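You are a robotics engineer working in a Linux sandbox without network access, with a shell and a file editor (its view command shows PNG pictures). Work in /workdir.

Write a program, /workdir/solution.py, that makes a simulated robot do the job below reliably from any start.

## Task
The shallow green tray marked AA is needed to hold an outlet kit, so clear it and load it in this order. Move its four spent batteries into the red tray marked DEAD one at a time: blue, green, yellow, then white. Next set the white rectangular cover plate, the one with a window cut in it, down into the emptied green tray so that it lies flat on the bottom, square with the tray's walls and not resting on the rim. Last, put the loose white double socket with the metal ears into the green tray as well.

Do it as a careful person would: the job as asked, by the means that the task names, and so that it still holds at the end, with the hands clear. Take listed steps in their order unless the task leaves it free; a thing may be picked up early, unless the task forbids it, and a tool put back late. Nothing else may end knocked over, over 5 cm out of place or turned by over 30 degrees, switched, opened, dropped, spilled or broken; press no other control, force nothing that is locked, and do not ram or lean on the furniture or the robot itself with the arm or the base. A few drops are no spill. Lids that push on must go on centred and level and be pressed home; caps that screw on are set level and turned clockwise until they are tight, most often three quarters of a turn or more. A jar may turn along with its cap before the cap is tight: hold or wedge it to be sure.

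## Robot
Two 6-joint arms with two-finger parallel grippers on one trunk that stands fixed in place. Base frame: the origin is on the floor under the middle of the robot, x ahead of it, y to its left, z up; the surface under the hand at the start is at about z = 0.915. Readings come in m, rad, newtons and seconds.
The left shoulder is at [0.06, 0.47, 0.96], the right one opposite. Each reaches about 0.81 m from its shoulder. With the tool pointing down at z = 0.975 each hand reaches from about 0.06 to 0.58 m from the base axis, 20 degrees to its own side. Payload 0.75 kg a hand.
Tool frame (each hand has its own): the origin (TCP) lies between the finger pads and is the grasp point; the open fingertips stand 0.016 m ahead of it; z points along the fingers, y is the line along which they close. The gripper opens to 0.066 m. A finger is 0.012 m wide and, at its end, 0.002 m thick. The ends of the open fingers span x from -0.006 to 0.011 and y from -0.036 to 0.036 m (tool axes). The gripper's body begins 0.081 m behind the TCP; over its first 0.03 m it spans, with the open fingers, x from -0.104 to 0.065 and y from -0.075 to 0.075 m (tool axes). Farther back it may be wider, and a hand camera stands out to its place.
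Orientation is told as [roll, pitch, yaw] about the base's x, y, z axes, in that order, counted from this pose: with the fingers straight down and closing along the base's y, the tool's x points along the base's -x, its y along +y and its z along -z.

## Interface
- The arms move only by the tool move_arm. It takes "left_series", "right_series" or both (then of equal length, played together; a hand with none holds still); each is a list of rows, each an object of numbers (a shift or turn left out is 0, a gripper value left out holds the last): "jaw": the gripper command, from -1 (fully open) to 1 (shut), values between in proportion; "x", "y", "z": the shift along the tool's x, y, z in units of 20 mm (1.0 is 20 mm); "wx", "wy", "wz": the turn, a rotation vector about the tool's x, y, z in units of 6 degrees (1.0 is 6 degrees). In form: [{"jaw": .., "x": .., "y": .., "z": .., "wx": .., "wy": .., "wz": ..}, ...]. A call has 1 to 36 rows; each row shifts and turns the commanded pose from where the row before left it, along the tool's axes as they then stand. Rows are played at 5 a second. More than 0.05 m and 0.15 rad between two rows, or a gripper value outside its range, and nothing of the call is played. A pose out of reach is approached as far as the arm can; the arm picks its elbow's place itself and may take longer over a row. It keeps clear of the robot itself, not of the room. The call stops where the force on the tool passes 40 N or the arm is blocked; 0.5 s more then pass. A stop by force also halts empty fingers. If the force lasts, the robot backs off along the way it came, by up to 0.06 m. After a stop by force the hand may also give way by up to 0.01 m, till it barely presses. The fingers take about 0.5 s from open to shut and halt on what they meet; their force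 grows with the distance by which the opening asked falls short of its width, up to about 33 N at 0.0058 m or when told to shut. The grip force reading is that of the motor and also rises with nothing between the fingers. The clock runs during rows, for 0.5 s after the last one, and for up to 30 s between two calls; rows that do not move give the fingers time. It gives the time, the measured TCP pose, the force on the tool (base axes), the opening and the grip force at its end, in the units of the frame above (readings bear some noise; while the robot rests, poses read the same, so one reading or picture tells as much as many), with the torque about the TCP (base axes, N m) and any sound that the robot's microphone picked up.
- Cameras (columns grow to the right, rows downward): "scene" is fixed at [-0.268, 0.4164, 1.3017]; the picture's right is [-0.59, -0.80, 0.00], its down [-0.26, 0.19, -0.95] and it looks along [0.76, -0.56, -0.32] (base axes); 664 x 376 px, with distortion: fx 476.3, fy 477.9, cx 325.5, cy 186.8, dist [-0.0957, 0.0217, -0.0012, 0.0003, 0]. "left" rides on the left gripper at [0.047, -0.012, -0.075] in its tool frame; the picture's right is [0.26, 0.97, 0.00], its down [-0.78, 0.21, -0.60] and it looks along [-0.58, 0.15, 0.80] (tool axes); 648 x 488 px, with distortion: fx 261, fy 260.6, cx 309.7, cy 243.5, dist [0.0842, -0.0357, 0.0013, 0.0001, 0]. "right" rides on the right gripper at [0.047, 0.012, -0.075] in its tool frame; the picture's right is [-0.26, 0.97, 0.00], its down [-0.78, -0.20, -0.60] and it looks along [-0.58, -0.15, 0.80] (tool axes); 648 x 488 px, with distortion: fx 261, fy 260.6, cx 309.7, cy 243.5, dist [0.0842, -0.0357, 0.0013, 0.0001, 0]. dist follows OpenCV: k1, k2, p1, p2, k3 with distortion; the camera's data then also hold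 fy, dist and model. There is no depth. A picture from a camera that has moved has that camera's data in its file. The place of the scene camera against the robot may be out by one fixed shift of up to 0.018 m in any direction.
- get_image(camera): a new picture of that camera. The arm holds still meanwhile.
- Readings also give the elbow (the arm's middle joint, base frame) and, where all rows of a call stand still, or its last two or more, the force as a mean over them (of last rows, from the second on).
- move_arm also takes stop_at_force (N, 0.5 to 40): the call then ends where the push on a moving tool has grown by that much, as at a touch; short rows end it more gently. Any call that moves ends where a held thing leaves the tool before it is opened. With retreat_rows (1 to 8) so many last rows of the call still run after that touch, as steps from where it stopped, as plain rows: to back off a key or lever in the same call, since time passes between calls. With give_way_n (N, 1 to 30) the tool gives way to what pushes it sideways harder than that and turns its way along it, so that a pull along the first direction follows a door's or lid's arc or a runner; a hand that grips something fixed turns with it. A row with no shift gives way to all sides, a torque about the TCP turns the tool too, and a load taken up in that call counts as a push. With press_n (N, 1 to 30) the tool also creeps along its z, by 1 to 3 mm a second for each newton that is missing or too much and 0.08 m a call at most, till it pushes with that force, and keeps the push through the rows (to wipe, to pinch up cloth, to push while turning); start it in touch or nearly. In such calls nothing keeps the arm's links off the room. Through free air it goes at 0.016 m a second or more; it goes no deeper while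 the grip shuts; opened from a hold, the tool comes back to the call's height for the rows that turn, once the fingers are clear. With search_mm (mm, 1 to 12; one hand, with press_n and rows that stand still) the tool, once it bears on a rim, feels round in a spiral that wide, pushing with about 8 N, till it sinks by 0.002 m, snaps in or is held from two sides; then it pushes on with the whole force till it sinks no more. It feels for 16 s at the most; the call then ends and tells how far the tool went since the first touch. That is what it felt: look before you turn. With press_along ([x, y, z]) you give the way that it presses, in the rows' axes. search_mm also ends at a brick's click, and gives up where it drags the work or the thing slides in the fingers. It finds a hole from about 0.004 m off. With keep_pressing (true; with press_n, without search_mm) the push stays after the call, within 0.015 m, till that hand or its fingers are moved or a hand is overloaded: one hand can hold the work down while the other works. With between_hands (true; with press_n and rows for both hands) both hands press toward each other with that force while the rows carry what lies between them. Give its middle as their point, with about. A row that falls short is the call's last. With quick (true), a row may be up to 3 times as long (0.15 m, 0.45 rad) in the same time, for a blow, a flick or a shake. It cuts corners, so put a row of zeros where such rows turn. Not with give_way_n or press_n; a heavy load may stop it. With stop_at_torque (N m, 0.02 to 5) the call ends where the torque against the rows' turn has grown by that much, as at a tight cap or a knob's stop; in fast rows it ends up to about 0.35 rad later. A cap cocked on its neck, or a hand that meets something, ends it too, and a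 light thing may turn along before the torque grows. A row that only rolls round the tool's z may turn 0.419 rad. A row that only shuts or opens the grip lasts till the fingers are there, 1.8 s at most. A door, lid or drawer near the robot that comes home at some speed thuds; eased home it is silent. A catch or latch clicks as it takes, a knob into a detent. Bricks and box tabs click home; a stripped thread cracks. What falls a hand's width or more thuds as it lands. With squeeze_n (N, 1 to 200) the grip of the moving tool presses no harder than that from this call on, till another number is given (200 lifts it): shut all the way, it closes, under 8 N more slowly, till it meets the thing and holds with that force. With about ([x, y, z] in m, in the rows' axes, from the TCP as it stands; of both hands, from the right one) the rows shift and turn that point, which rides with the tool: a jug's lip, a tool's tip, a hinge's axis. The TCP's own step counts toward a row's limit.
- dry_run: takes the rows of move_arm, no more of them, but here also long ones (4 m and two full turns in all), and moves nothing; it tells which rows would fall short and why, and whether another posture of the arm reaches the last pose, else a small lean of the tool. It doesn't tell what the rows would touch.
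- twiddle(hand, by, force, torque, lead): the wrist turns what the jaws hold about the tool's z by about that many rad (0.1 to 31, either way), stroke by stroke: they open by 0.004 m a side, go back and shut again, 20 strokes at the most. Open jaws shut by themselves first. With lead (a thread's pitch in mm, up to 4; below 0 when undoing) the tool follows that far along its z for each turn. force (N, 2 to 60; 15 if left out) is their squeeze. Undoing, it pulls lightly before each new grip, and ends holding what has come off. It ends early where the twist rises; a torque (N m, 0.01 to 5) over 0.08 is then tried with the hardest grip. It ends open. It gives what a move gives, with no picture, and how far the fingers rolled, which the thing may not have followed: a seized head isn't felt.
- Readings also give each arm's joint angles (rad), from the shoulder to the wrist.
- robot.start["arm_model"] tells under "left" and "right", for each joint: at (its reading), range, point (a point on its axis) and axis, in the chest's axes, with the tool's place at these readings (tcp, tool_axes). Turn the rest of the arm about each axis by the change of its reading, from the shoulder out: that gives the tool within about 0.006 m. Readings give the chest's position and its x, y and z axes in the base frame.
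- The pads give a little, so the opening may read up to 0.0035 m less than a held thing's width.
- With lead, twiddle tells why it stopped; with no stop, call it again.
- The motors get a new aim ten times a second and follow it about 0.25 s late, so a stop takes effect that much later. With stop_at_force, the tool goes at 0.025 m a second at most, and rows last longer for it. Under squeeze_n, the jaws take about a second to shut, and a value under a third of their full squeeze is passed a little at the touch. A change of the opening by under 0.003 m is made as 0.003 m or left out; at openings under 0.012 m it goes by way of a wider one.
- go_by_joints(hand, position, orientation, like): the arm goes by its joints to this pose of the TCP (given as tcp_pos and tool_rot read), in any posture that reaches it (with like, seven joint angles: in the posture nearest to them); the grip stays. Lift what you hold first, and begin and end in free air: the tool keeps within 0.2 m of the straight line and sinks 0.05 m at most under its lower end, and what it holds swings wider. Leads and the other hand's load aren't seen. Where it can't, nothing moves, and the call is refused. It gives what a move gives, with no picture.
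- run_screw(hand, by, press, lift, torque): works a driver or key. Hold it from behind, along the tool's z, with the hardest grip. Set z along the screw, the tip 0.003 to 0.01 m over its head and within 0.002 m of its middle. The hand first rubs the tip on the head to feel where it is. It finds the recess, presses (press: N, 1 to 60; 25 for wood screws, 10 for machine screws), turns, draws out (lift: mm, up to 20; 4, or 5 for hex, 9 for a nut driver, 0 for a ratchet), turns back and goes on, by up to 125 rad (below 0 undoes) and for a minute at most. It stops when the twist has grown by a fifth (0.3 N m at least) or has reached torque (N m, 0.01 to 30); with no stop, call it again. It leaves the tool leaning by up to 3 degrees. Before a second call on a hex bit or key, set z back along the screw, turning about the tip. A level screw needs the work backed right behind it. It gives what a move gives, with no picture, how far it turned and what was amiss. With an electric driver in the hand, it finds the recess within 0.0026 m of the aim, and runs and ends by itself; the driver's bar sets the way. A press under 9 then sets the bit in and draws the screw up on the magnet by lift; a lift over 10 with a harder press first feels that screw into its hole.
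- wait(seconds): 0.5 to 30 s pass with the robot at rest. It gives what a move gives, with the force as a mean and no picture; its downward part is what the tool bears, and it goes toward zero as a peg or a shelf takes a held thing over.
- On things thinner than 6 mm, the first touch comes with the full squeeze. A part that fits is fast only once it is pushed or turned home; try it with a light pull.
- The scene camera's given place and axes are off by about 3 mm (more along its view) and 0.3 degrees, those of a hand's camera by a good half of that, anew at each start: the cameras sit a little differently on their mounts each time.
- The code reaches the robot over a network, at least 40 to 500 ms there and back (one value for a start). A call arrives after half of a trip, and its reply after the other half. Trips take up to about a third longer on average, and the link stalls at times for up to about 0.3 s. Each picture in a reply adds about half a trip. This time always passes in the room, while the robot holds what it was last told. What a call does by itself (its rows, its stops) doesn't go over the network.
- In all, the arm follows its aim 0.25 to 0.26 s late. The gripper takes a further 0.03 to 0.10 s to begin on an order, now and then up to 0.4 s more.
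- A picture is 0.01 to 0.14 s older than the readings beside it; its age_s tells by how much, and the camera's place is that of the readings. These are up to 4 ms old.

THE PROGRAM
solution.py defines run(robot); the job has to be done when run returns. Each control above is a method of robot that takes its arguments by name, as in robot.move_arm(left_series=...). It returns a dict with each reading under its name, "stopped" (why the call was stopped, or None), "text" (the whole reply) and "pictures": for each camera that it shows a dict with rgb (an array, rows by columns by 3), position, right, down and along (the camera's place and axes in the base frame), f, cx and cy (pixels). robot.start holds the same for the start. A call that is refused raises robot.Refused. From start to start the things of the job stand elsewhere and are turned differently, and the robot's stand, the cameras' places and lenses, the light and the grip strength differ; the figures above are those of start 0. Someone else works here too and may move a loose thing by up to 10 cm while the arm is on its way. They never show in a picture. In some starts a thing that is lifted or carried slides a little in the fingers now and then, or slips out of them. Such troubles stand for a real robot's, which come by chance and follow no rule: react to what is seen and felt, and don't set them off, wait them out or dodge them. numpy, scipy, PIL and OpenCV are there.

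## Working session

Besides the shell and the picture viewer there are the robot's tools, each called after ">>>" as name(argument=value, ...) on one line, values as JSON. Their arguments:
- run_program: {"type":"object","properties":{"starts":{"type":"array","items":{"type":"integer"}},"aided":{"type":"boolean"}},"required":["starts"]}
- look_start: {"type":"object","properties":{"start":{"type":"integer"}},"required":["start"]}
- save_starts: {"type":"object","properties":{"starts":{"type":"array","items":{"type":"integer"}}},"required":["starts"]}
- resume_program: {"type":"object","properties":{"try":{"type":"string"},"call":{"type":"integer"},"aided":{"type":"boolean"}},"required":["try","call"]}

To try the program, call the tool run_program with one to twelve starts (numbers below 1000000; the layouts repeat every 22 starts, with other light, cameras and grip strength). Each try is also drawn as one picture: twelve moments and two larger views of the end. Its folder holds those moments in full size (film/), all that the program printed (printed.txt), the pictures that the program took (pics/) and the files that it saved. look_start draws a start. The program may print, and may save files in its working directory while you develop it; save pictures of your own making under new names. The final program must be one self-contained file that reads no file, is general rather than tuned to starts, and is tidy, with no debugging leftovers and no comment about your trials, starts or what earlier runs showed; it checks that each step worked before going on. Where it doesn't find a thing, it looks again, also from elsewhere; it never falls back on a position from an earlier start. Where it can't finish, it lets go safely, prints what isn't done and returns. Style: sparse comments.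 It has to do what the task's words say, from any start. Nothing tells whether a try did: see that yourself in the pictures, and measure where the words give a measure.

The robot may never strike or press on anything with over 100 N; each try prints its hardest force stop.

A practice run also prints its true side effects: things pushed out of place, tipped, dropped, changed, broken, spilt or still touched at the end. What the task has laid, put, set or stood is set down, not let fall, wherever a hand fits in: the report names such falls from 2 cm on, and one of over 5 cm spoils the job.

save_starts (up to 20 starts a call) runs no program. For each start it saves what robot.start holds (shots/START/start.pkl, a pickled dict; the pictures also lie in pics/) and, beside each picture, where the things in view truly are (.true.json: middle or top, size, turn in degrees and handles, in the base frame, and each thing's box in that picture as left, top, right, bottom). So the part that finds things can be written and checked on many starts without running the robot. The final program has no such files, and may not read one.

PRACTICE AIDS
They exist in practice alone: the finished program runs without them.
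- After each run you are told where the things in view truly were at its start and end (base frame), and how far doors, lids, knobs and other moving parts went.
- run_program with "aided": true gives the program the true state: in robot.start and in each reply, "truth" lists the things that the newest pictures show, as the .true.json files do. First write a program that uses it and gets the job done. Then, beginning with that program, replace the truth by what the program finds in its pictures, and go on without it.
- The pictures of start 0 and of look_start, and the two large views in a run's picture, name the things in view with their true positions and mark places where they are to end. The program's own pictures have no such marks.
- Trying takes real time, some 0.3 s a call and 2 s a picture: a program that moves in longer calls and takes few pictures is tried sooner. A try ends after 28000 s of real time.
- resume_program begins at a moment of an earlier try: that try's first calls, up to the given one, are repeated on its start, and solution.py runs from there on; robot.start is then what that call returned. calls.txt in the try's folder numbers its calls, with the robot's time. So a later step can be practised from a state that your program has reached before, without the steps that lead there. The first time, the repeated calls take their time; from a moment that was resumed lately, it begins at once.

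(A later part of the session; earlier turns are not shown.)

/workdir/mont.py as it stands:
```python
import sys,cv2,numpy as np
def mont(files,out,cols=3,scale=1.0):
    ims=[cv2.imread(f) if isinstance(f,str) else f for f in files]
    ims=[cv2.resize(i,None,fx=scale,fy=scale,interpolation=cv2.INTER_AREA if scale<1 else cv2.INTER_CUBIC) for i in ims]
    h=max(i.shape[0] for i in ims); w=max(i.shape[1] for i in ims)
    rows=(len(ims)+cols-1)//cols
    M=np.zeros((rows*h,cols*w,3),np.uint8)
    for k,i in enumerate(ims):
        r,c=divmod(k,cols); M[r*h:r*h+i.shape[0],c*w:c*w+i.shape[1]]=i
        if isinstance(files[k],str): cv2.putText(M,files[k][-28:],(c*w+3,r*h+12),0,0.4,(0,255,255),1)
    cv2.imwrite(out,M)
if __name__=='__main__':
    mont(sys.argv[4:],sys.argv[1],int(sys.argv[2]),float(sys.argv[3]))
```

View /workdir/v/a.png

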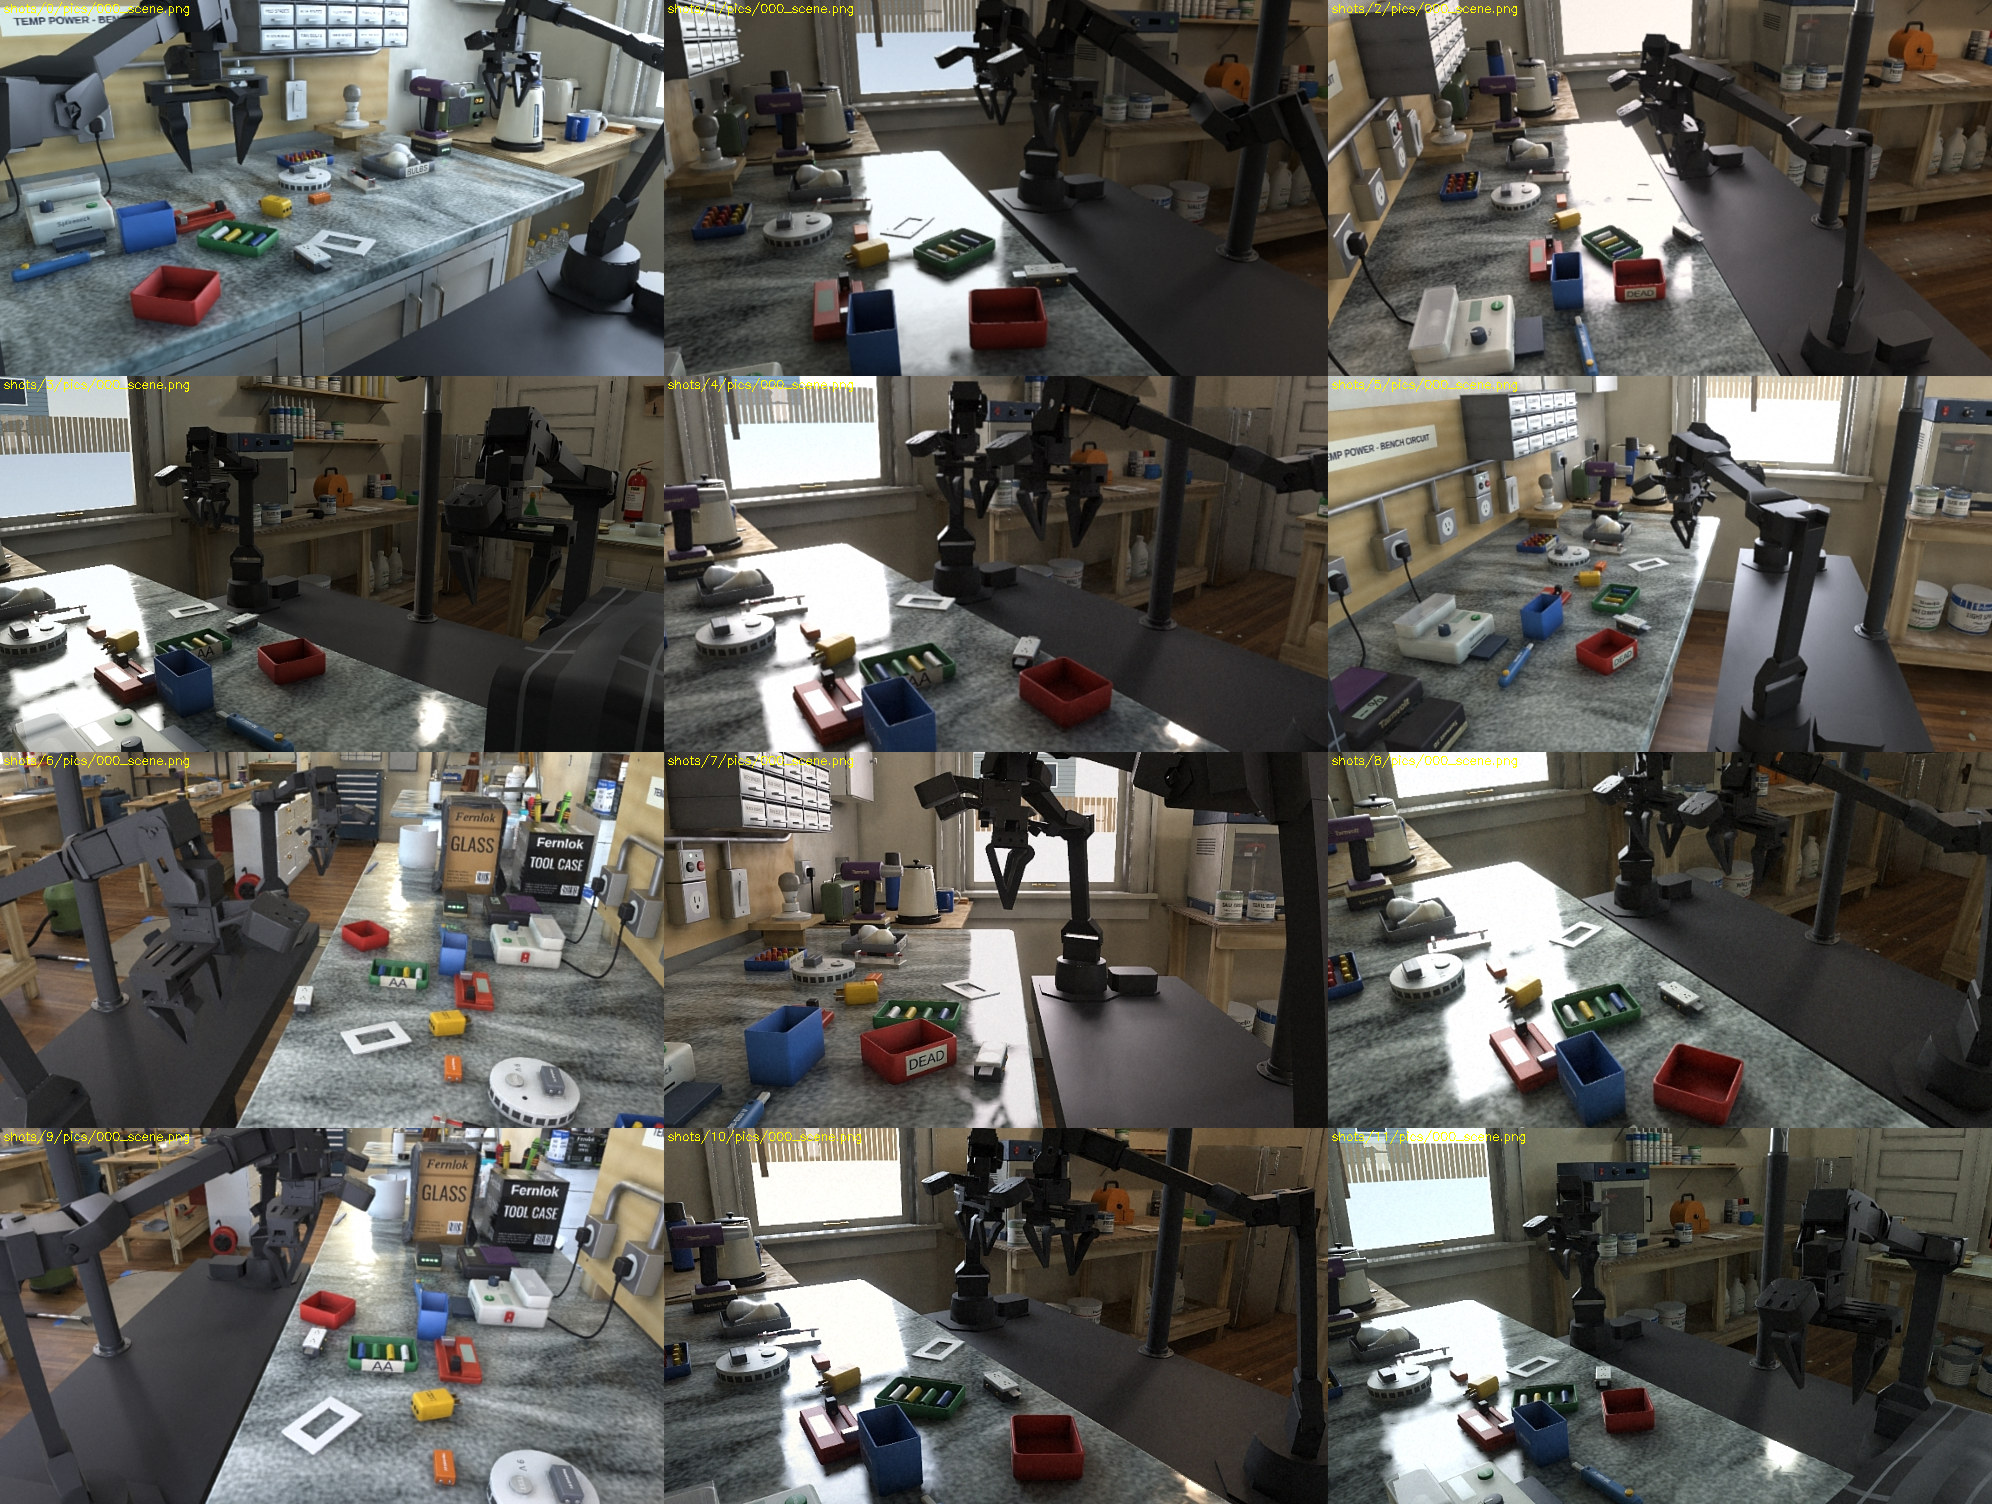

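View /workdir/v/b.png

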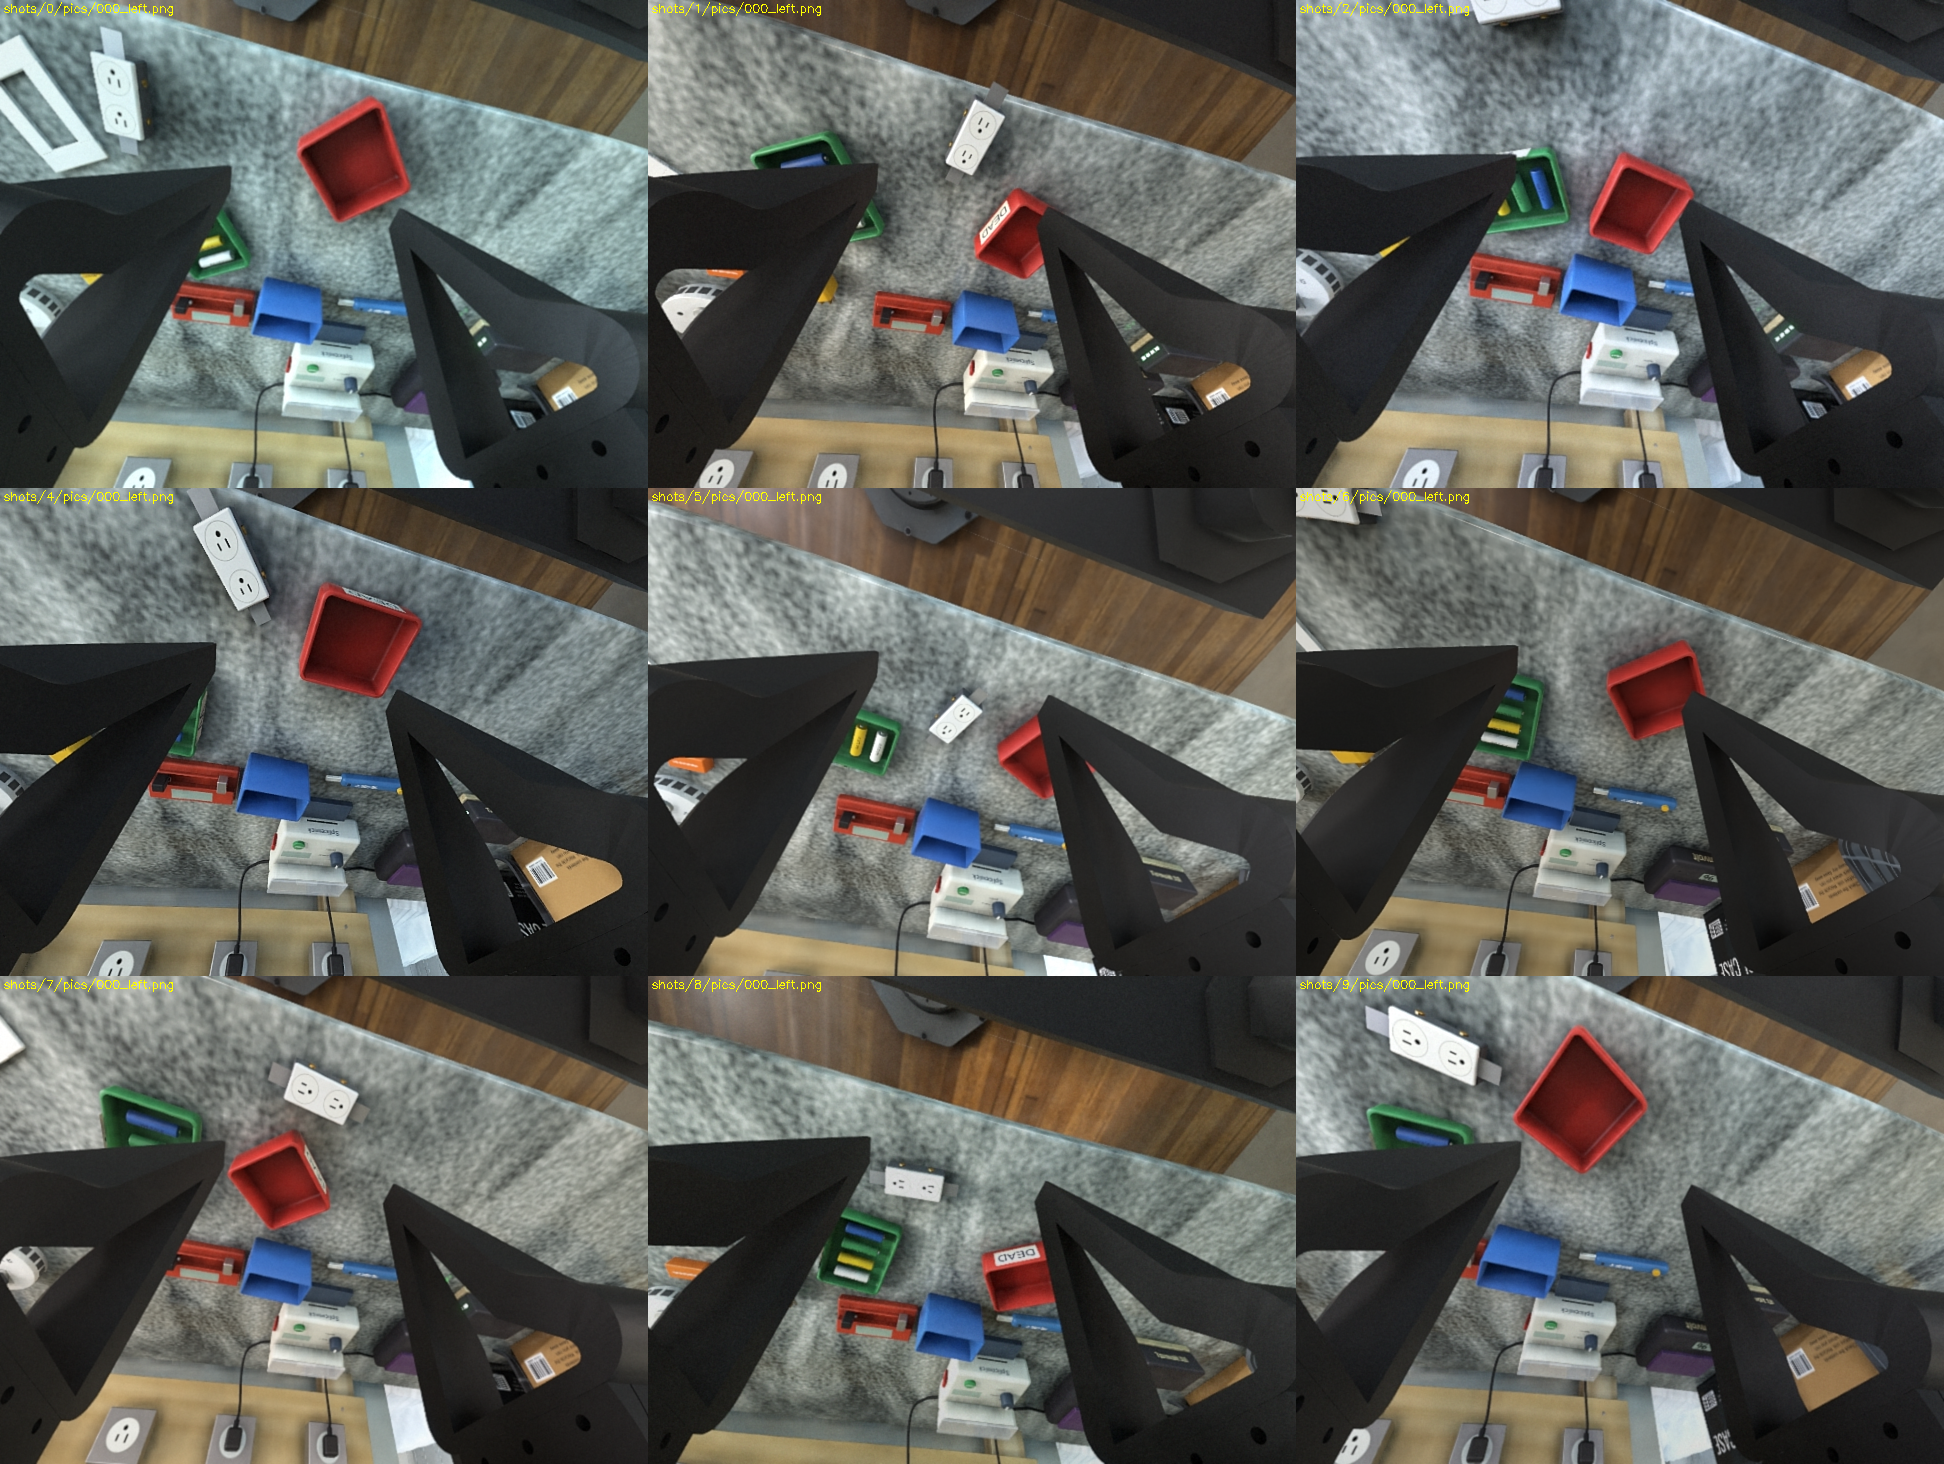

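View /workdir/v/c.png

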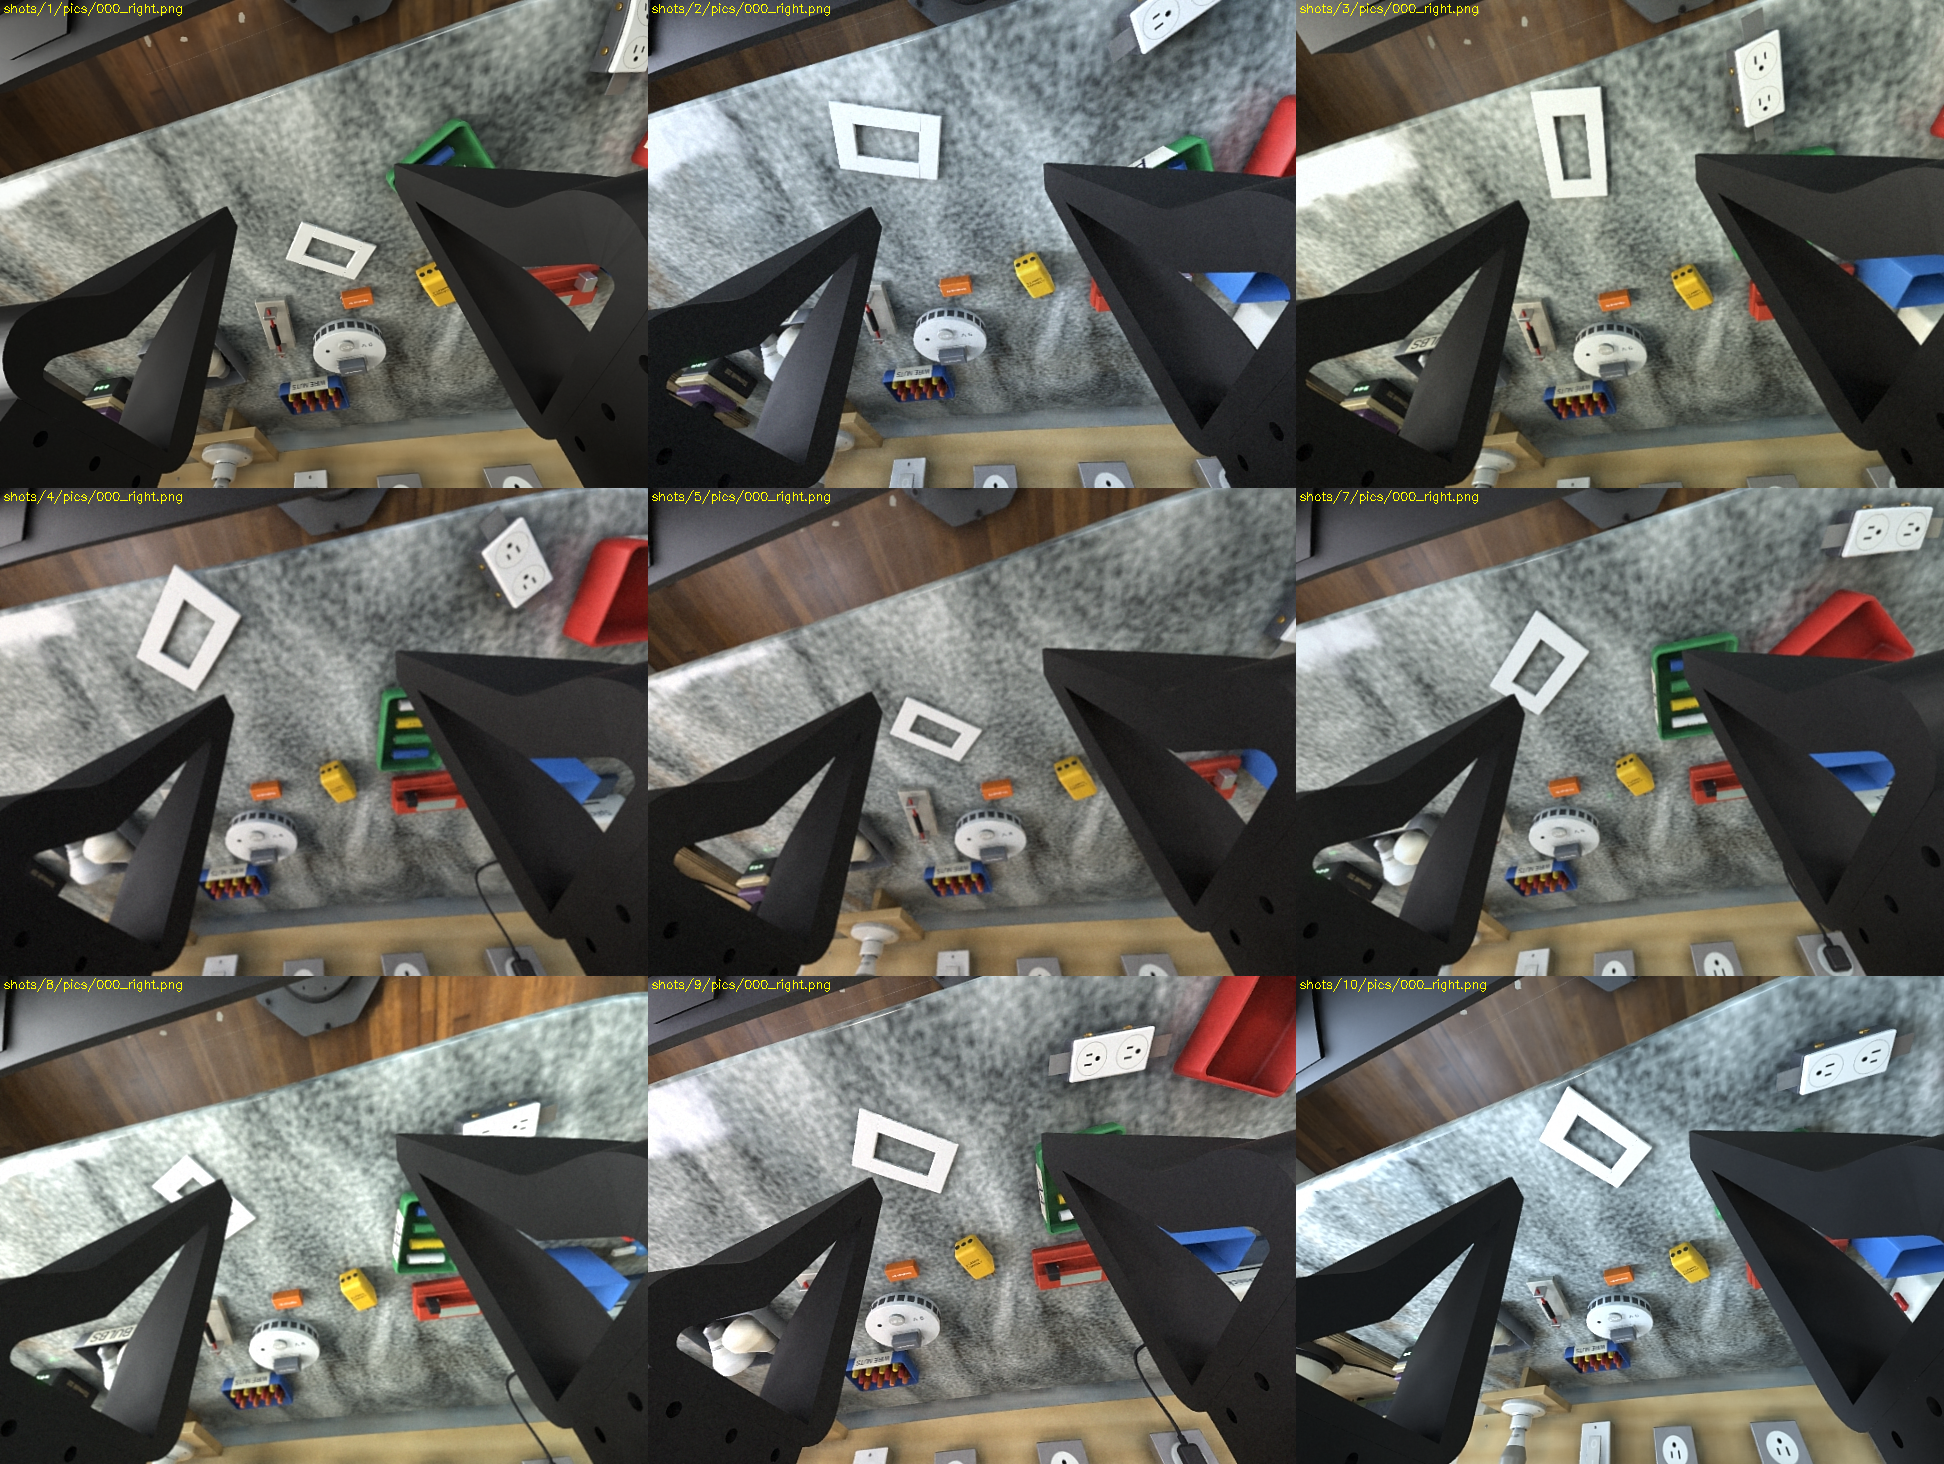

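```bash
cd /workdir; cat > lay.py <<'E'
import json,pickle,sys,numpy as np
def layout(s):
    T={}
    for c in ['scene','left','right']:
        for t in json.load(open(f'shots/{s}/pics/000_{c}.true.json'))['things']:
            T[(t['name'],tuple(t.get('centre',t.get('top'))))]=t
    L={'bat':[],'other':[]}
    for t in T.values():
        n=t['name']
        if n=='AA battery': L['bat'].append(t)
        elif n=='parts bin' and t['size'][0]==0.1: L['red']=t
        elif n=='parts bin' and t['size'][0]==0.13: L['green']=t
        elif n=='cover plate': L['plate']=t
        elif n=='spare outlet': L['outlet']=t
        else: L['other'].append(t)
    return L
def tilt(p,side):
    r=np.hypot(p[0]-.06,p[1]-side*.47)
    for t in range(0,90):
        a=np.radians(t)
        if np.hypot(r-.21*np.sin(a),.93+.21*np.cos(a)-.96)<.59: return t
    return 99
if __name__=='__main__':
    names={}
    for s in range(22):
        L=layout(s)
        f=lambda t:'%2d/%2d'%(tilt(t['centre'],1),tilt(t['centre'],-1))
        print(s,'bat',[f(b) for b in (L['bat'][0],L['bat'][-1])],*[k+' '+f(L[k]) for k in('red','green','plate','outlet')])
    for s in range(40):
        for t in layout(s)['other']:
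            if 'size' in t: names.setdefault(t['name'],[]).append((s,t.get('centre'),t['size'],t['yaw']))
    for n,v in names.items(): print(n,len(v),v[0])
    print([(v[0],v[1][:2]) for v in names['battery tester']])
E
python3 lay.py
```

```text
0 bat [' 7/22', '13/45'] red  0/56 green  9/33 plate 22/ 0 outlet  0/ 0
1 bat ['20/ 0', '22/ 9'] red  0/55 green 20/ 0 plate 99/ 0 outlet  0/16
2 bat [' 0/40', ' 0/28'] red  0/99 green  0/34 plate 31/ 0 outlet  0/12
3 bat ['49/ 4', '34/ 0'] red  0/24 green 42/ 0 plate 99/ 0 outlet 29/ 0
4 bat ['22/18', ' 7/ 5'] red  0/40 green 15/12 plate 57/ 0 outlet  0/ 4
5 bat [' 0/32', ' 0/55'] red  0/99 green  0/42 plate 46/ 0 outlet  0/77
6 bat [' 0/37', ' 3/52'] red  0/99 green  0/44 plate 38/ 0 outlet  0/ 0
7 bat [' 5/ 0', '18/ 6'] red  0/31 green 11/ 0 plate 45/ 0 outlet  0/23
8 bat [' 4/24', '22/35'] red  0/99 green 13/29 plate 66/ 0 outlet  0/22
9 bat ['21/ 0', '33/ 6'] red  0/11 green 26/ 0 plate 78/ 0 outlet  4/ 0
10 bat [' 0/31', '19/27'] red  0/99 green  8/29 plate 29/ 0 outlet  0/19
11 bat ['22/ 0', '44/ 0'] red  0/16 green 32/ 0 plate 99/ 0 outlet 13/ 0
12 bat ['10/ 0', '11/ 5'] red  0/53 green 10/ 0 plate 50/ 0 outlet  0/13
13 bat ['20/ 0', '39/ 0'] red  0/32 green 29/ 0 plate 56/ 0 outlet 12/ 0
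14 bat ['30/ 0', '44/15'] red  0/34 green 36/ 6 plate 45/ 0 outlet  1/ 0
15 bat ['26/ 7', '42/ 0'] red  0/35 green 33/ 0 plate 99/ 0 outlet  0/ 9
16 bat [' 0/32', '20/35'] red  0/99 green  9/34 plate 50/ 0 outlet  0/ 7
17 bat ['57/ 0', '35/ 3'] red  0/37 green 45/ 0 plate 51/ 0 outlet  5/ 0
18 bat [' 4/24', '13/44'] red  0/60 green  8/33 plate 22/ 0 outlet  0/ 2
19 bat [' 0/18', '14/ 0'] red  0/20 green  5/ 9 plate 66/ 0 outlet  0/ 0
20 bat ['39/ 0', '33/ 0'] red  0/ 9 green 36/ 0 plate 66/ 0 outlet 26/ 0
21 bat ['56/ 0', '99/ 0'] red  0/39 green 80/ 0 plate 99/ 0 outlet  9/ 0
aa bin 38 (0, None, [0.114, 0.074], 32.0)
wiring box 30 (0, [0.59, 0.2, 0.95], [0.057, 0.095, 0.07], -5.0)
voltage pen 34 (0, [0.576, 0.357, 0.925], [0.15, 0.02, 0.02], -86.0)
battery tester 30 (0, [0.63, 0.08, 0.93], [0.13, 0.075, 0.03], -90.0)
warm white light bulb 5 (0, [0.657, -0.486, 0.942], [0.06, 0.057, 0.106], -90.0)
splicing stand 6 (0, [0.61, -0.34, 0.932], [0.13, 0.05, 0.034], -10.0)
nine volt battery 34 (1, [0.58, -0.19, 0.923], [0.048, 0.026, 0.017], -90.0)
outlet tester 36 (1, [0.581, -0.067, 0.933], [0.036, 0.036, 0.079], -70.0)
battery pack 10 (3, [0.61, 0.45, 0.941], [0.115, 0.07, 0.052], -90.0)
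shade carton 9 (3, [0.66, 0.735, 1.065], [0.2, 0.17, 0.3], -90.0)
parts bin 2 (6, [0.66, -0.52, 0.93], [0.15, 0.15, 0.03], -90.0)
daylight bulb 2 (24, [0.613, -0.504, 0.942], [0.06, 0.057, 0.106], -90.0)
[(0, [0.63, 0.08]), (1, [0.63, 0.08]), (2, [0.58, 0.13]), (4, [0.58, 0.03]), (5, [0.63, 0.18]), (7, [0.58, 0.03]), (8, [0.63, 0.08]), (9, [0.58, -0.07]), (10, [0.63, 0.08]), (12, [0.58, 0.03]), (13, [0.58, -0.07]), (14, [0.63, -0.02]), (15, [0.63, -0.07]), (16, [0.63, 0.08]), (18, [0.63, 0.08]), (19, [0.58, 0.03]), (22, [0.63, 0.08]), (23, [0.63, 0.08]), (24, [0.58, 0.13]), (26, [0.58, 0.03]), (27, [0.63, 0.18]), (28, [0.63, 0.08]), (29, [0.58, 0.03]), (30, [0.63, 0.08]), (32, [0.63, 0.08]), (33, [0.58, -0.07]), (34, [0.58, 0.03]), (35, [0.58, -0.07]), (36, [0.63, -0.02]), (38, [0.63, 0.08])]
```

```bash
cd /workdir; cat > solution.py <<'E'
import numpy as np, pickle, time
from scipy.spatial.transform import Rotation as Rot
R0=np.diag([-1.,1,-1])
def rot(rpy): return Rot.from_euler('xyz',rpy).as_matrix()@R0
LOG=[]
def run(robot):
    st=robot.start
    LOG.append(('start',None,st))
    cmd={h:[np.array(st[h+'_tcp_pos']),rot(st[h+'_tool_rot'])] for h in('left','right')}
    def go(h,p,R,jaw=None,step=0.02,still=0,**kw):
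        p0,Ra=cmd[h]; p=np.array(p,float)
        rv=Rot.from_matrix(Ra.T@R).as_rotvec()
        n=int(max(1,np.ceil(np.linalg.norm(p-p0)/step),np.ceil(np.linalg.norm(rv)/0.1)))
        rows=[];Rc=Ra
        for i in range(n):
            d=Rc.T@(p-p0)/n/0.02; w=rv/n/np.radians(6)
            r=dict(x=d[0],y=d[1],z=d[2],wx=w[0],wy=w[1],wz=w[2])
            r={k:float(v) for k,v in r.items()}
            if jaw is not None: r['jaw']=jaw
            rows.append(r); Rc=Rc@Rot.from_rotvec(rv/n).as_matrix()
        rows+=[{'x':0.0}]*still
        t=time.time()
        o=robot.move_arm(**{h+'_series':rows},**kw)
        cmd[h]=[p,R]
        e=np.array(o[h+'_tcp_pos'])-p; er=np.degrees(Rot.from_matrix(rot(o[h+'_tool_rot'])@R.T).as_rotvec())
        print(h,'t',o['time'],'p',p.round(4),'err mm',(e*1000).round(1),'deg',er.round(2),'F',o[h+'_ft_force'],'w',o[h+'_grip_width'],o[h+'_grip_force'],o['stopped'],list(o.get('pictures',{})),'real %.1f'%(time.time()-t))
        LOG.append(('move',(h,p,R,jaw),o)); return o
    def pic(c):
        t=time.time()
        o=robot.get_image(camera=c); LOG.append(('pic',c,o)); print('pic',c,list(o.keys()) if len(LOG)<5 else '','real %.1f'%(time.time()-t)); return o
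    def ori(yaw,tilt=0,az=0):
        a=np.radians(az)
        return Rot.from_rotvec(np.radians(tilt)*np.array([np.sin(a),-np.cos(a),0])).as_matrix()@rot([0,0,np.radians(yaw)])
    o=go('left',[.36,.15,1.08],ori(-45),jaw=-1); print(o['text']); o=pic('left'); print(o['text'])
    go('left',[.36,.15,1.08],ori(-45))
    go('left',[.36,.15,1.08],ori(-45))
    go('left',[.36,.15,1.085],ori(-45))
    go('left',[.36,.15,1.09],ori(-45))
    go('left',[.36,.15,1.085],ori(-45))
    go('left',[.36,.15,1.08],ori(-45))
    go('left',[.48,.07,1.03],ori(-45,20,-45));pic('left')
    go('left',[.49,.06,0.99],ori(-58,20,-58));pic('left');pic('scene')
    for j in(-.5,0,.3,.6,1):
        go('left',[.49,.06,0.99],ori(-58,20,-58),jaw=j);pic('left')
    go('left',[.49,.06,0.965],ori(-58,20,-58),jaw=-1);pic('left')
    go('left',[.49,.06,1.02],ori(-58,20,-58))
    go('left',[.345,.0,1.0],ori(-60,10,-60));pic('left')
    go('left',[.345,.0,0.99],ori(0,0,-60));pic('left');pic('scene')
    go('left',[.38,-.09,0.99],ori(-60,35,-60));pic('left')
    go('left',[.35,.1,1.03],ori(-45,0,-60));pic('left')
    go('left',[.35,.23,1.01],ori(-48,0,-60));pic('left');pic('scene')
    go('left',[.25,.33,1.1],ori(-30,0,-60));pic('left');pic('scene')
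    go('right',[.33,-.15,1.08],ori(45),jaw=-1);pic('right')
    go('right',[.374,-.092,0.99],ori(28));pic('right')
    go('right',[.374,-.092,0.96],ori(28));pic('right');pic('scene')
    go('right',[.374,-.092,1.02],ori(28))
    go('right',[.48,.05,1.0],ori(40,42,48));pic('right');pic('scene')
    pickle.dump(LOG,open('log.pkl','wb'))
E
```

```text
(no output)
```

>>> run_program(starts=[0], aided=true)

```text
start 0: the program ran to its end; ended at 55 s after 52 calls; force stops 0; side effects: none; picture: runs/003_start0/film.png
truly, at the start (base frame, m): AA battery middle [0.456, 0.039, 0.926], turned 122.0 degrees; parts bin middle [0.348, 0.23, 0.935], turned 42.0 degrees; AA battery middle [0.48, 0.054, 0.926], turned 122.0 degrees; AA battery middle [0.504, 0.069, 0.926], turned 122.0 degrees; AA battery middle [0.528, 0.083, 0.926], turned 122.0 degrees; cover plate middle [0.374, -0.092, 0.917], turned -62.0 degrees; aa bin top [0.49, 0.061, 0.919], turned 32.0 degrees; spare outlet middle [0.338, -0.001, 0.928], turned -92.0 degrees; parts bin middle [0.49, 0.061, 0.926], turned 32.0 degrees; wiring box middle [0.59, 0.2, 0.95], turned -5.0 degrees; battery tester slider middle [0.62, 0.038, 0.942], slid to -0.0 (shut 0.0, open 0.024); voltage pen middle [0.576, 0.357, 0.925], turned -86.0 degrees; battery tester middle [0.63, 0.08, 0.93], turned -90.0 degrees; warm white light bulb middle [0.657, -0.486, 0.942], turned -90.0 degrees; splicing stand middle [0.61, -0.34, 0.932], turned -10.0 degrees; voltage pen power key middle [0.572, 0.41, 0.937], slid to -0.0 (shut 0.0, open 0.003)
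truly, at the end (base frame, m): AA battery middle [0.456, 0.039, 0.926], turned 122.0 degrees; parts bin middle [0.348, 0.23, 0.935], turned 42.0 degrees; AA battery middle [0.48, 0.054, 0.926], turned 122.0 degrees; AA battery middle [0.504, 0.069, 0.926], turned 122.0 degrees; AA battery middle [0.528, 0.083, 0.926], turned 122.0 degrees; cover plate middle [0.374, -0.092, 0.917], turned -62.0 degrees; aa bin top [0.49, 0.061, 0.919], turned 32.0 degrees; spare outlet middle [0.338, -0.001, 0.928], turned -92.0 degrees; parts bin middle [0.49, 0.061, 0.926], turned 32.0 degrees; battery tester slider middle [0.62, 0.038, 0.942], slid to -0.0 (shut 0.0, open 0.024); outlet tester middle [0.581, -0.067, 0.933], turned -70.0 degrees; battery tester middle [0.63, 0.08, 0.93], turned -90.0 degrees; wiring box middle [0.59, 0.2, 0.95], turned -5.0 degrees; nine volt battery middle [0.58, -0.19, 0.923], turned -90.0 degrees; label printer print key middle [0.72, 0.27, 0.967], slid to -0.0 (shut 0.0, open 0.003); smoke alarm test button middle [0.67, -0.23, 0.945], slid to -0.0 (shut 0.0, open 0.003)
truly, parts that move: battery tester slider slides from 0 (shut) to 24 (open) mm: -0 at the start, -0 to -0 on the way, -0 at the end; voltage pen power key slides from 0 (shut) to 3 (open) mm: -0 at the start, -0 to -0 on the way, -0 at the end; label printer print key slides from 0 (shut) to 3 (open) mm: -0 at the start, -0 to -0 on the way, -0 at the end; label printer switch turns from -7 (shut) to 7 (open) degrees: -7 at the start, -7 to -7 on the way, -7 at the end; peninsula drawer unit top drawer slides from 0 (shut) to 420 (open) mm: 0 at the start, 0 to 0 on the way, 0 at the end; smoke alarm test button slides from 0 (shut) to 3 (open) mm: -0 at the start, -0 to -0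 on the way, -0 at the end
al 1.2
pic left  real 0.9
left t 16.8 p [0.49 0.06 0.99] err mm [-1.5 -0.8  3.6] deg [-0.08  0.14 -0.04] F [-12.4, 10.2, -3.0] w 0.023 0.0 None [] real 1.2
pic left  real 0.8
left t 18.3 p [0.49 0.06 0.99] err mm [-1.3 -0.7  3.6] deg [-0.08  0.14 -0.04] F [-15.2, 13.0, -5.6] w 0.0129 0.2 None [] real 1.2
pic left  real 1.0
left t 19.8 p [0.49 0.06 0.99] err mm [-1.  -0.7  3.7] deg [-0.08  0.14 -0.04] F [-15.7, 13.6, -5.6] w 0.0 25.7 None [] real 1.2
pic left  real 0.7
left t 21.2 p [0.49  0.06  0.965] err mm [-0.7 -0.2  2.8] deg [0.04 0.15 0.03] F [6.0, -4.6, 6.0] w 0.066 0.1 None [] real 1.2
pic left  real 0.8
left t 22.9 p [0.49 0.06 1.02] err mm [-1.   0.2  2.9] deg [-0.09 -0.06 -0.1 ] F [-20.5, 19.7, -9.4] w 0.066 0.1 None [] real 1.6
left t 25.2 p [0.345 0.    1.   ] err mm [  2.3  -2.6 -17.1] deg [1.02 0.46 0.32] F [14.4, -22.6, 3.5] w 0.066 0.1 None [] real 2.6
pic left  real 1.3
left t 28.7 p [0.345 0.    0.99 ] err mm [-1.2 -0.8  3.6] deg [ 0.11 -0.4  -0.34] F [-15.5, 27.4, -10.0] w 0.066 0.1 None [] real 3.3
pic left  real 0.8
pic scene  real 0.9
left t 32.5 p [ 0.38 -0.09  0.99] err mm [ -0.1  -1.5 -22.9] deg [2.24 0.8  0.18] F [14.9, -26.6, 4.5] w 0.066 0.2 None [] real 3.5
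pic left  real 0.8
left t 35.6 p [0.35 0.1  1.03] err mm [  1.2  -4.6 -12.1] deg [ 0.89  0.48 -0.38] F [10.0, -15.2, 2.2] w 0.066 0.0 None [] real 3.2
pic left  real 1.0
left t 38.1 p [0.35 0.23 1.01] err mm [ 1.3 -3.2 -6.2] deg [0.82 0.89 0.1 ] F [13.5, -11.5, 3.9] w 0.066 0.1 None [] real 2.6
pic left  real 0.8
pic scene  real 0.8
left t 41.2 p [0.25 0.33 1.1 ] err mm [ 2.1 -2.8 -2.7] deg [ 0.06  0.1  -0.48] F [9.8, -8.4, 5.9] w 0.066 0.0 None [] real 2.9
pic left  real 0.9
pic scene  real 0.9
right t 46.1 p [ 0.33 -0.15  1.08] err mm [-0.5 -2.6 -1. ] deg [-0.41 -0.16 -0.48] F [-11.9, -15.5, -11.1] w 0.066 0.1 None [] real 5.0
pic right  real 0.9
right t 48.4 p [ 0.374 -0.092  0.99 ] err mm [-0.7 -4.6 -2.6] deg [-0.93  0.28  0.37] F [-14.0, -17.5, -6.2] w 0.066 0.0 None [] real 2.3
pic right  real 1.0
right t 49.8 p [ 0.374 -0.092  0.96 ] err mm [2.  0.1 3.9] deg [-0.12 -0.39  0.3 ] F [2.1, 3.5, 6.6] w 0.066 0.1 None [] real 1.6
pic right  real 0.8
pic scene  real 0.9
right t 52.0 p [ 0.374 -0.092  1.02 ] err mm [ 0.  -1.7 -8.9] deg [-1.17  0.48  0.43] F [-11.8, -13.8, -8.8] w 0.066 0.0 None [] real 2.1
right t 54.6 p [0.48 0.05 1.  ] err mm [-2.  -3.4 -6.6] deg [-1.04  0.31 -0.26] F [-16.5, -23.1, -4.4] w 0.066 0.1 None [] real 3.4
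pic right  real 1.2
pic scene  real 0.9
```

```bash
cd /workdir; ls runs/003_start0 runs/003_start0/pics | head -80 | tr '\n' ' '; head -60 runs/003_start0/printed.txt | cut -c1-260
```

```text
runs/003_start0: calls.txt film film.png log.pkl pics printed.txt solution.py  runs/003_start0/pics: 000_left.json 000_left.png 000_right.json 000_right.png 000_scene.json 000_scene.png 002_left.json 002_left.png 012_left.json 012_left.png 014_left.json 014_left.png 015_scene.json 015_scene.png 017_left.json 017_left.png 019_left.json 019_left.png 021_left.json 021_left.png 024_left.json 024_left.png 026_left.json 026_left.png 028_left.json 028_left.png 032_left.json 032_left.png 034_left.json 034_left.png 035_scene.json 035_scene.png 037_left.json 037_left.png 040_left.json 040_left.png 042_left.json 042_left.png 043_scene.json 043_scene.png 045_left.json 045_left.png 046_scene.json 046_scene.png 048_right.json 048_right.png 051_right.json 051_right.png 053_right.json 053_right.png 054_scene.json 054_scene.png 057_right.json 057_right.png 058_scene.json 058_scene.png left t 2.2 p [0.36 0.15 1.08] err mm [-3.5  0.4  4.3] deg [0.   0.   0.42] F [-13.8, 13.7, -7.9] w 0.066 0.1 None [] real 2.4
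time: 2.2
left_tcp_pos: [0.3565, 0.1504, 1.0843]
left_tool_rot: [0.0, 0.0, -0.778]
left_ft_force: [-13.8, 13.7, -7.9]
left_ft_torque: [0.25, 0.31, 0.01]
left_grip_width: 0.066
left_grip_force: 0.1
left_joint angles: [0.822, 0.279, 0.0, 1.115, 0.0, 1.745, 0.044]
left_elbow: [0.1549, 0.3671, 1.2322]
right_tcp_pos: [0.3002, -0.4701, 1.1582]
right_tool_rot: [-0.002, 0.007, 0.003]
right_ft_force: [0.5, -0.6, 1.7]
right_ft_torque: [-0.06, 0.05, 0.05]
right_grip_width: 0.066
right_grip_force: 0.1
right_joint angles: [0.002, -0.337, 0.0, 1.585, -0.002, 1.901, -0.003]
right_elbow: [0.017, -0.4699, 1.2631]
left joints allow a turn about the tool's z of: [2.967, -2.967]
chest position: [-0.0001, -0.0001, 0.9601]
chest axes: [[1.0, 0.0, 0.0], [0.0, 1.0, 0.0], [0.0, 0.0, 1.0]]
pic left ['stopped', 'text', 'taken', 'truth', 'pictures'] real 0.8
taken
left t 3.5 p [0.36 0.15 1.08] err mm [-3.   0.1  3.7] deg [0.   0.   0.19] F [-12.9, 11.9, -7.5] w 0.066 0.0 None [] real 1.1
left t 4.4 p [0.36 0.15 1.08] err mm [-2.8  0.   3.8] deg [-0.08 -0.08  0.19] F [-11.7, 11.4, -7.3] w 0.066 0.0 None [] real 1.1
left t 5.3 p [0.36  0.15  1.085] err mm [-2.5 -0.4  2.9] deg [-0.28 -0.28  0.19] F [-13.6, 14.0, -10.8] w 0.066 0.1 None [] real 1.2
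left t 6.2 p [0.36 0.15 1.09] err mm [-2.2 -0.3  2.8] deg [-0.28 -0.28  0.19] F [-13.9, 13.8, -11.0] w 0.066 0.1 None [] real 1.3
left t 7.2 p [0.36  0.15  1.085] err mm [-1.7 -1.   5.1] deg [-0.36 -0.37  0.19] F [2.3, -3.8, 7.2] w 0.066 0.1 None [] real 0.9
left t 8.1 p [0.36 0.15 1.08] err mm [-1.1 -1.1  2.8] deg [-0.16 -0.16  0.19] F [4.4, -4.4, 7.5] w 0.066 0.0 None [] real 0.9
left t 10.4 p [0.48 0.07 1.03] err mm [-4.1  1.2  3.1] deg [0.36 0.21 0.  ] F [-17.7, 15.5, -7.4] w 0.066 0.0 None [] real 2.3
pic left  real 1.1
left t 12.1 p [0.49 0.06 0.99] err mm [-1.3 -0.6  7.8] deg [-0.24 -0.59 -0.07] F [2.4, -2.1, 6.1] w 0.066 0.0 None [] real 1.4
pic left  real 0.8
pic scene  real 0.8
left t 13.8 p [0.49 0.06 0.99] err mm [-0.5 -0.7  3.6] deg [-0.28 -0.3   0.06] F [0.1, -0.8, 3.1] w 0.05 0.0 None [] real 1.2
pic left  real 0.8
left t 15.3 p [0.49 0.06 0.99] err mm [-1.3  0.   3.5] deg [ 0.1   0.06 -0.1 ] F [-20.4, 18.2, -7.9] w 0.033 0.0 None [] real 1.2
pic left  real 0.9
left t 16.8 p [0.49 0.06 0.99] err mm [-1.5 -0.8  3.6] deg [-0.08  0.14 -0.04] F [-12.4, 10.2, -3.0] w 0.023 0.0 None [] real 1.2
pic left  real 0.8
left t 18.3 p [0.49 0.06 0.99] err mm [-1.3 -0.7  3.6] deg [-0.08  0.14 -0.04] F [-15.2, 13.0, -5.6] w 0.0129 0.2 None [] real 1.2
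pic left  real 1.0
left t 19.8 p [0.49 0.06 0.99] err mm [-1.  -0.7  3.7] deg [-0.08  0.14 -0.04] F [-15.7, 13.6, -5.6] w 0.0 25.7 None [] real 1.2
pic left  real 0.7
left t 21.2 p [0.49  0.06  0.965] err mm [-0.7 -0.2  2.8] deg [0.04 0.15 0.03] F [6.0, -4.6, 6.0] w 0.066 0.1 None [] real 1.2
pic left  real 0.8
left t 22.9 p [0.49 0.06 1.02] err mm [-1.   0.2  2.9] deg [-0.09 -0.06 -0.1 ] F [-20.5, 19.7, -9.4] w 0.066 0.1 None [] real 1.6
left t 25.2 p [0.345 0.    1.   ] err mm [  2.3  -2.6 -17.1] deg [1.02 0.46 0.32] F [14.4, -22.6, 3.5] w 0.066 0.1 None [] real 2.6
pic left  real 1.3
left t 28.7 p [0.345 0.    0.99 ] err mm [-1.2 -0.8  3.6] deg [ 0.11 -0.4  -0.34] F [-15.5, 27.4, -10.0] w 0.066 0.1 None [] real 3.3
pic left  real 0.8
pic scene  real 0.9
left t 32.5 p [ 0.38 -0.09  0.99] err mm [ -0.1  -1.5 -22.9] deg [2.24 0.8  0.18] F [14.9, -26.6, 4.5] w 0.066 0.2 None [] real 3.5
pic left  real 0.8
left t 35.6 p [0.35 0.1  1.03] err mm [  1.2  -4.6 -12.1] deg [ 0.89  0.48 -0.38] F [10.0, -15.2, 2.2] w 0.066 0.0 None [] real 3.2
pic left  real 1.0
left t 38.1 p [0.35 0.23 1.01] err mm [ 1.3 -3.2 -6.2] deg [0.82 0.89 0.1 ] F [13.5, -11.5, 3.9] w 0.066 0.1 None [] real 2.6
pic left  real 0.8
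pic scene  real 0.8
left t 41.2 p [0.25 0.33 1.1 ] err mm [ 2.1 -2.8 -2.7] deg [ 0.06  0.1  -0.48] F [9.8, -8.4, 5.9] w 0.066 0.0 None [] real 2.9
```

```bash
cd /workdir; P=runs/003_start0/pics; python3 mont.py v/a.png 3 1 $P/002_left.png $P/014_left.png $P/019_left.png $P/026_left.png $P/028_left.png $P/032_left.png $P/042_left.png $P/053_right.png $P/057_right.png;  python3 mont.py v/b.png 2 1.4 $P/015_scene.png $P/035_scene.png $P/043_scene.png $P/058_scene.png
```

```text
(no output)
```

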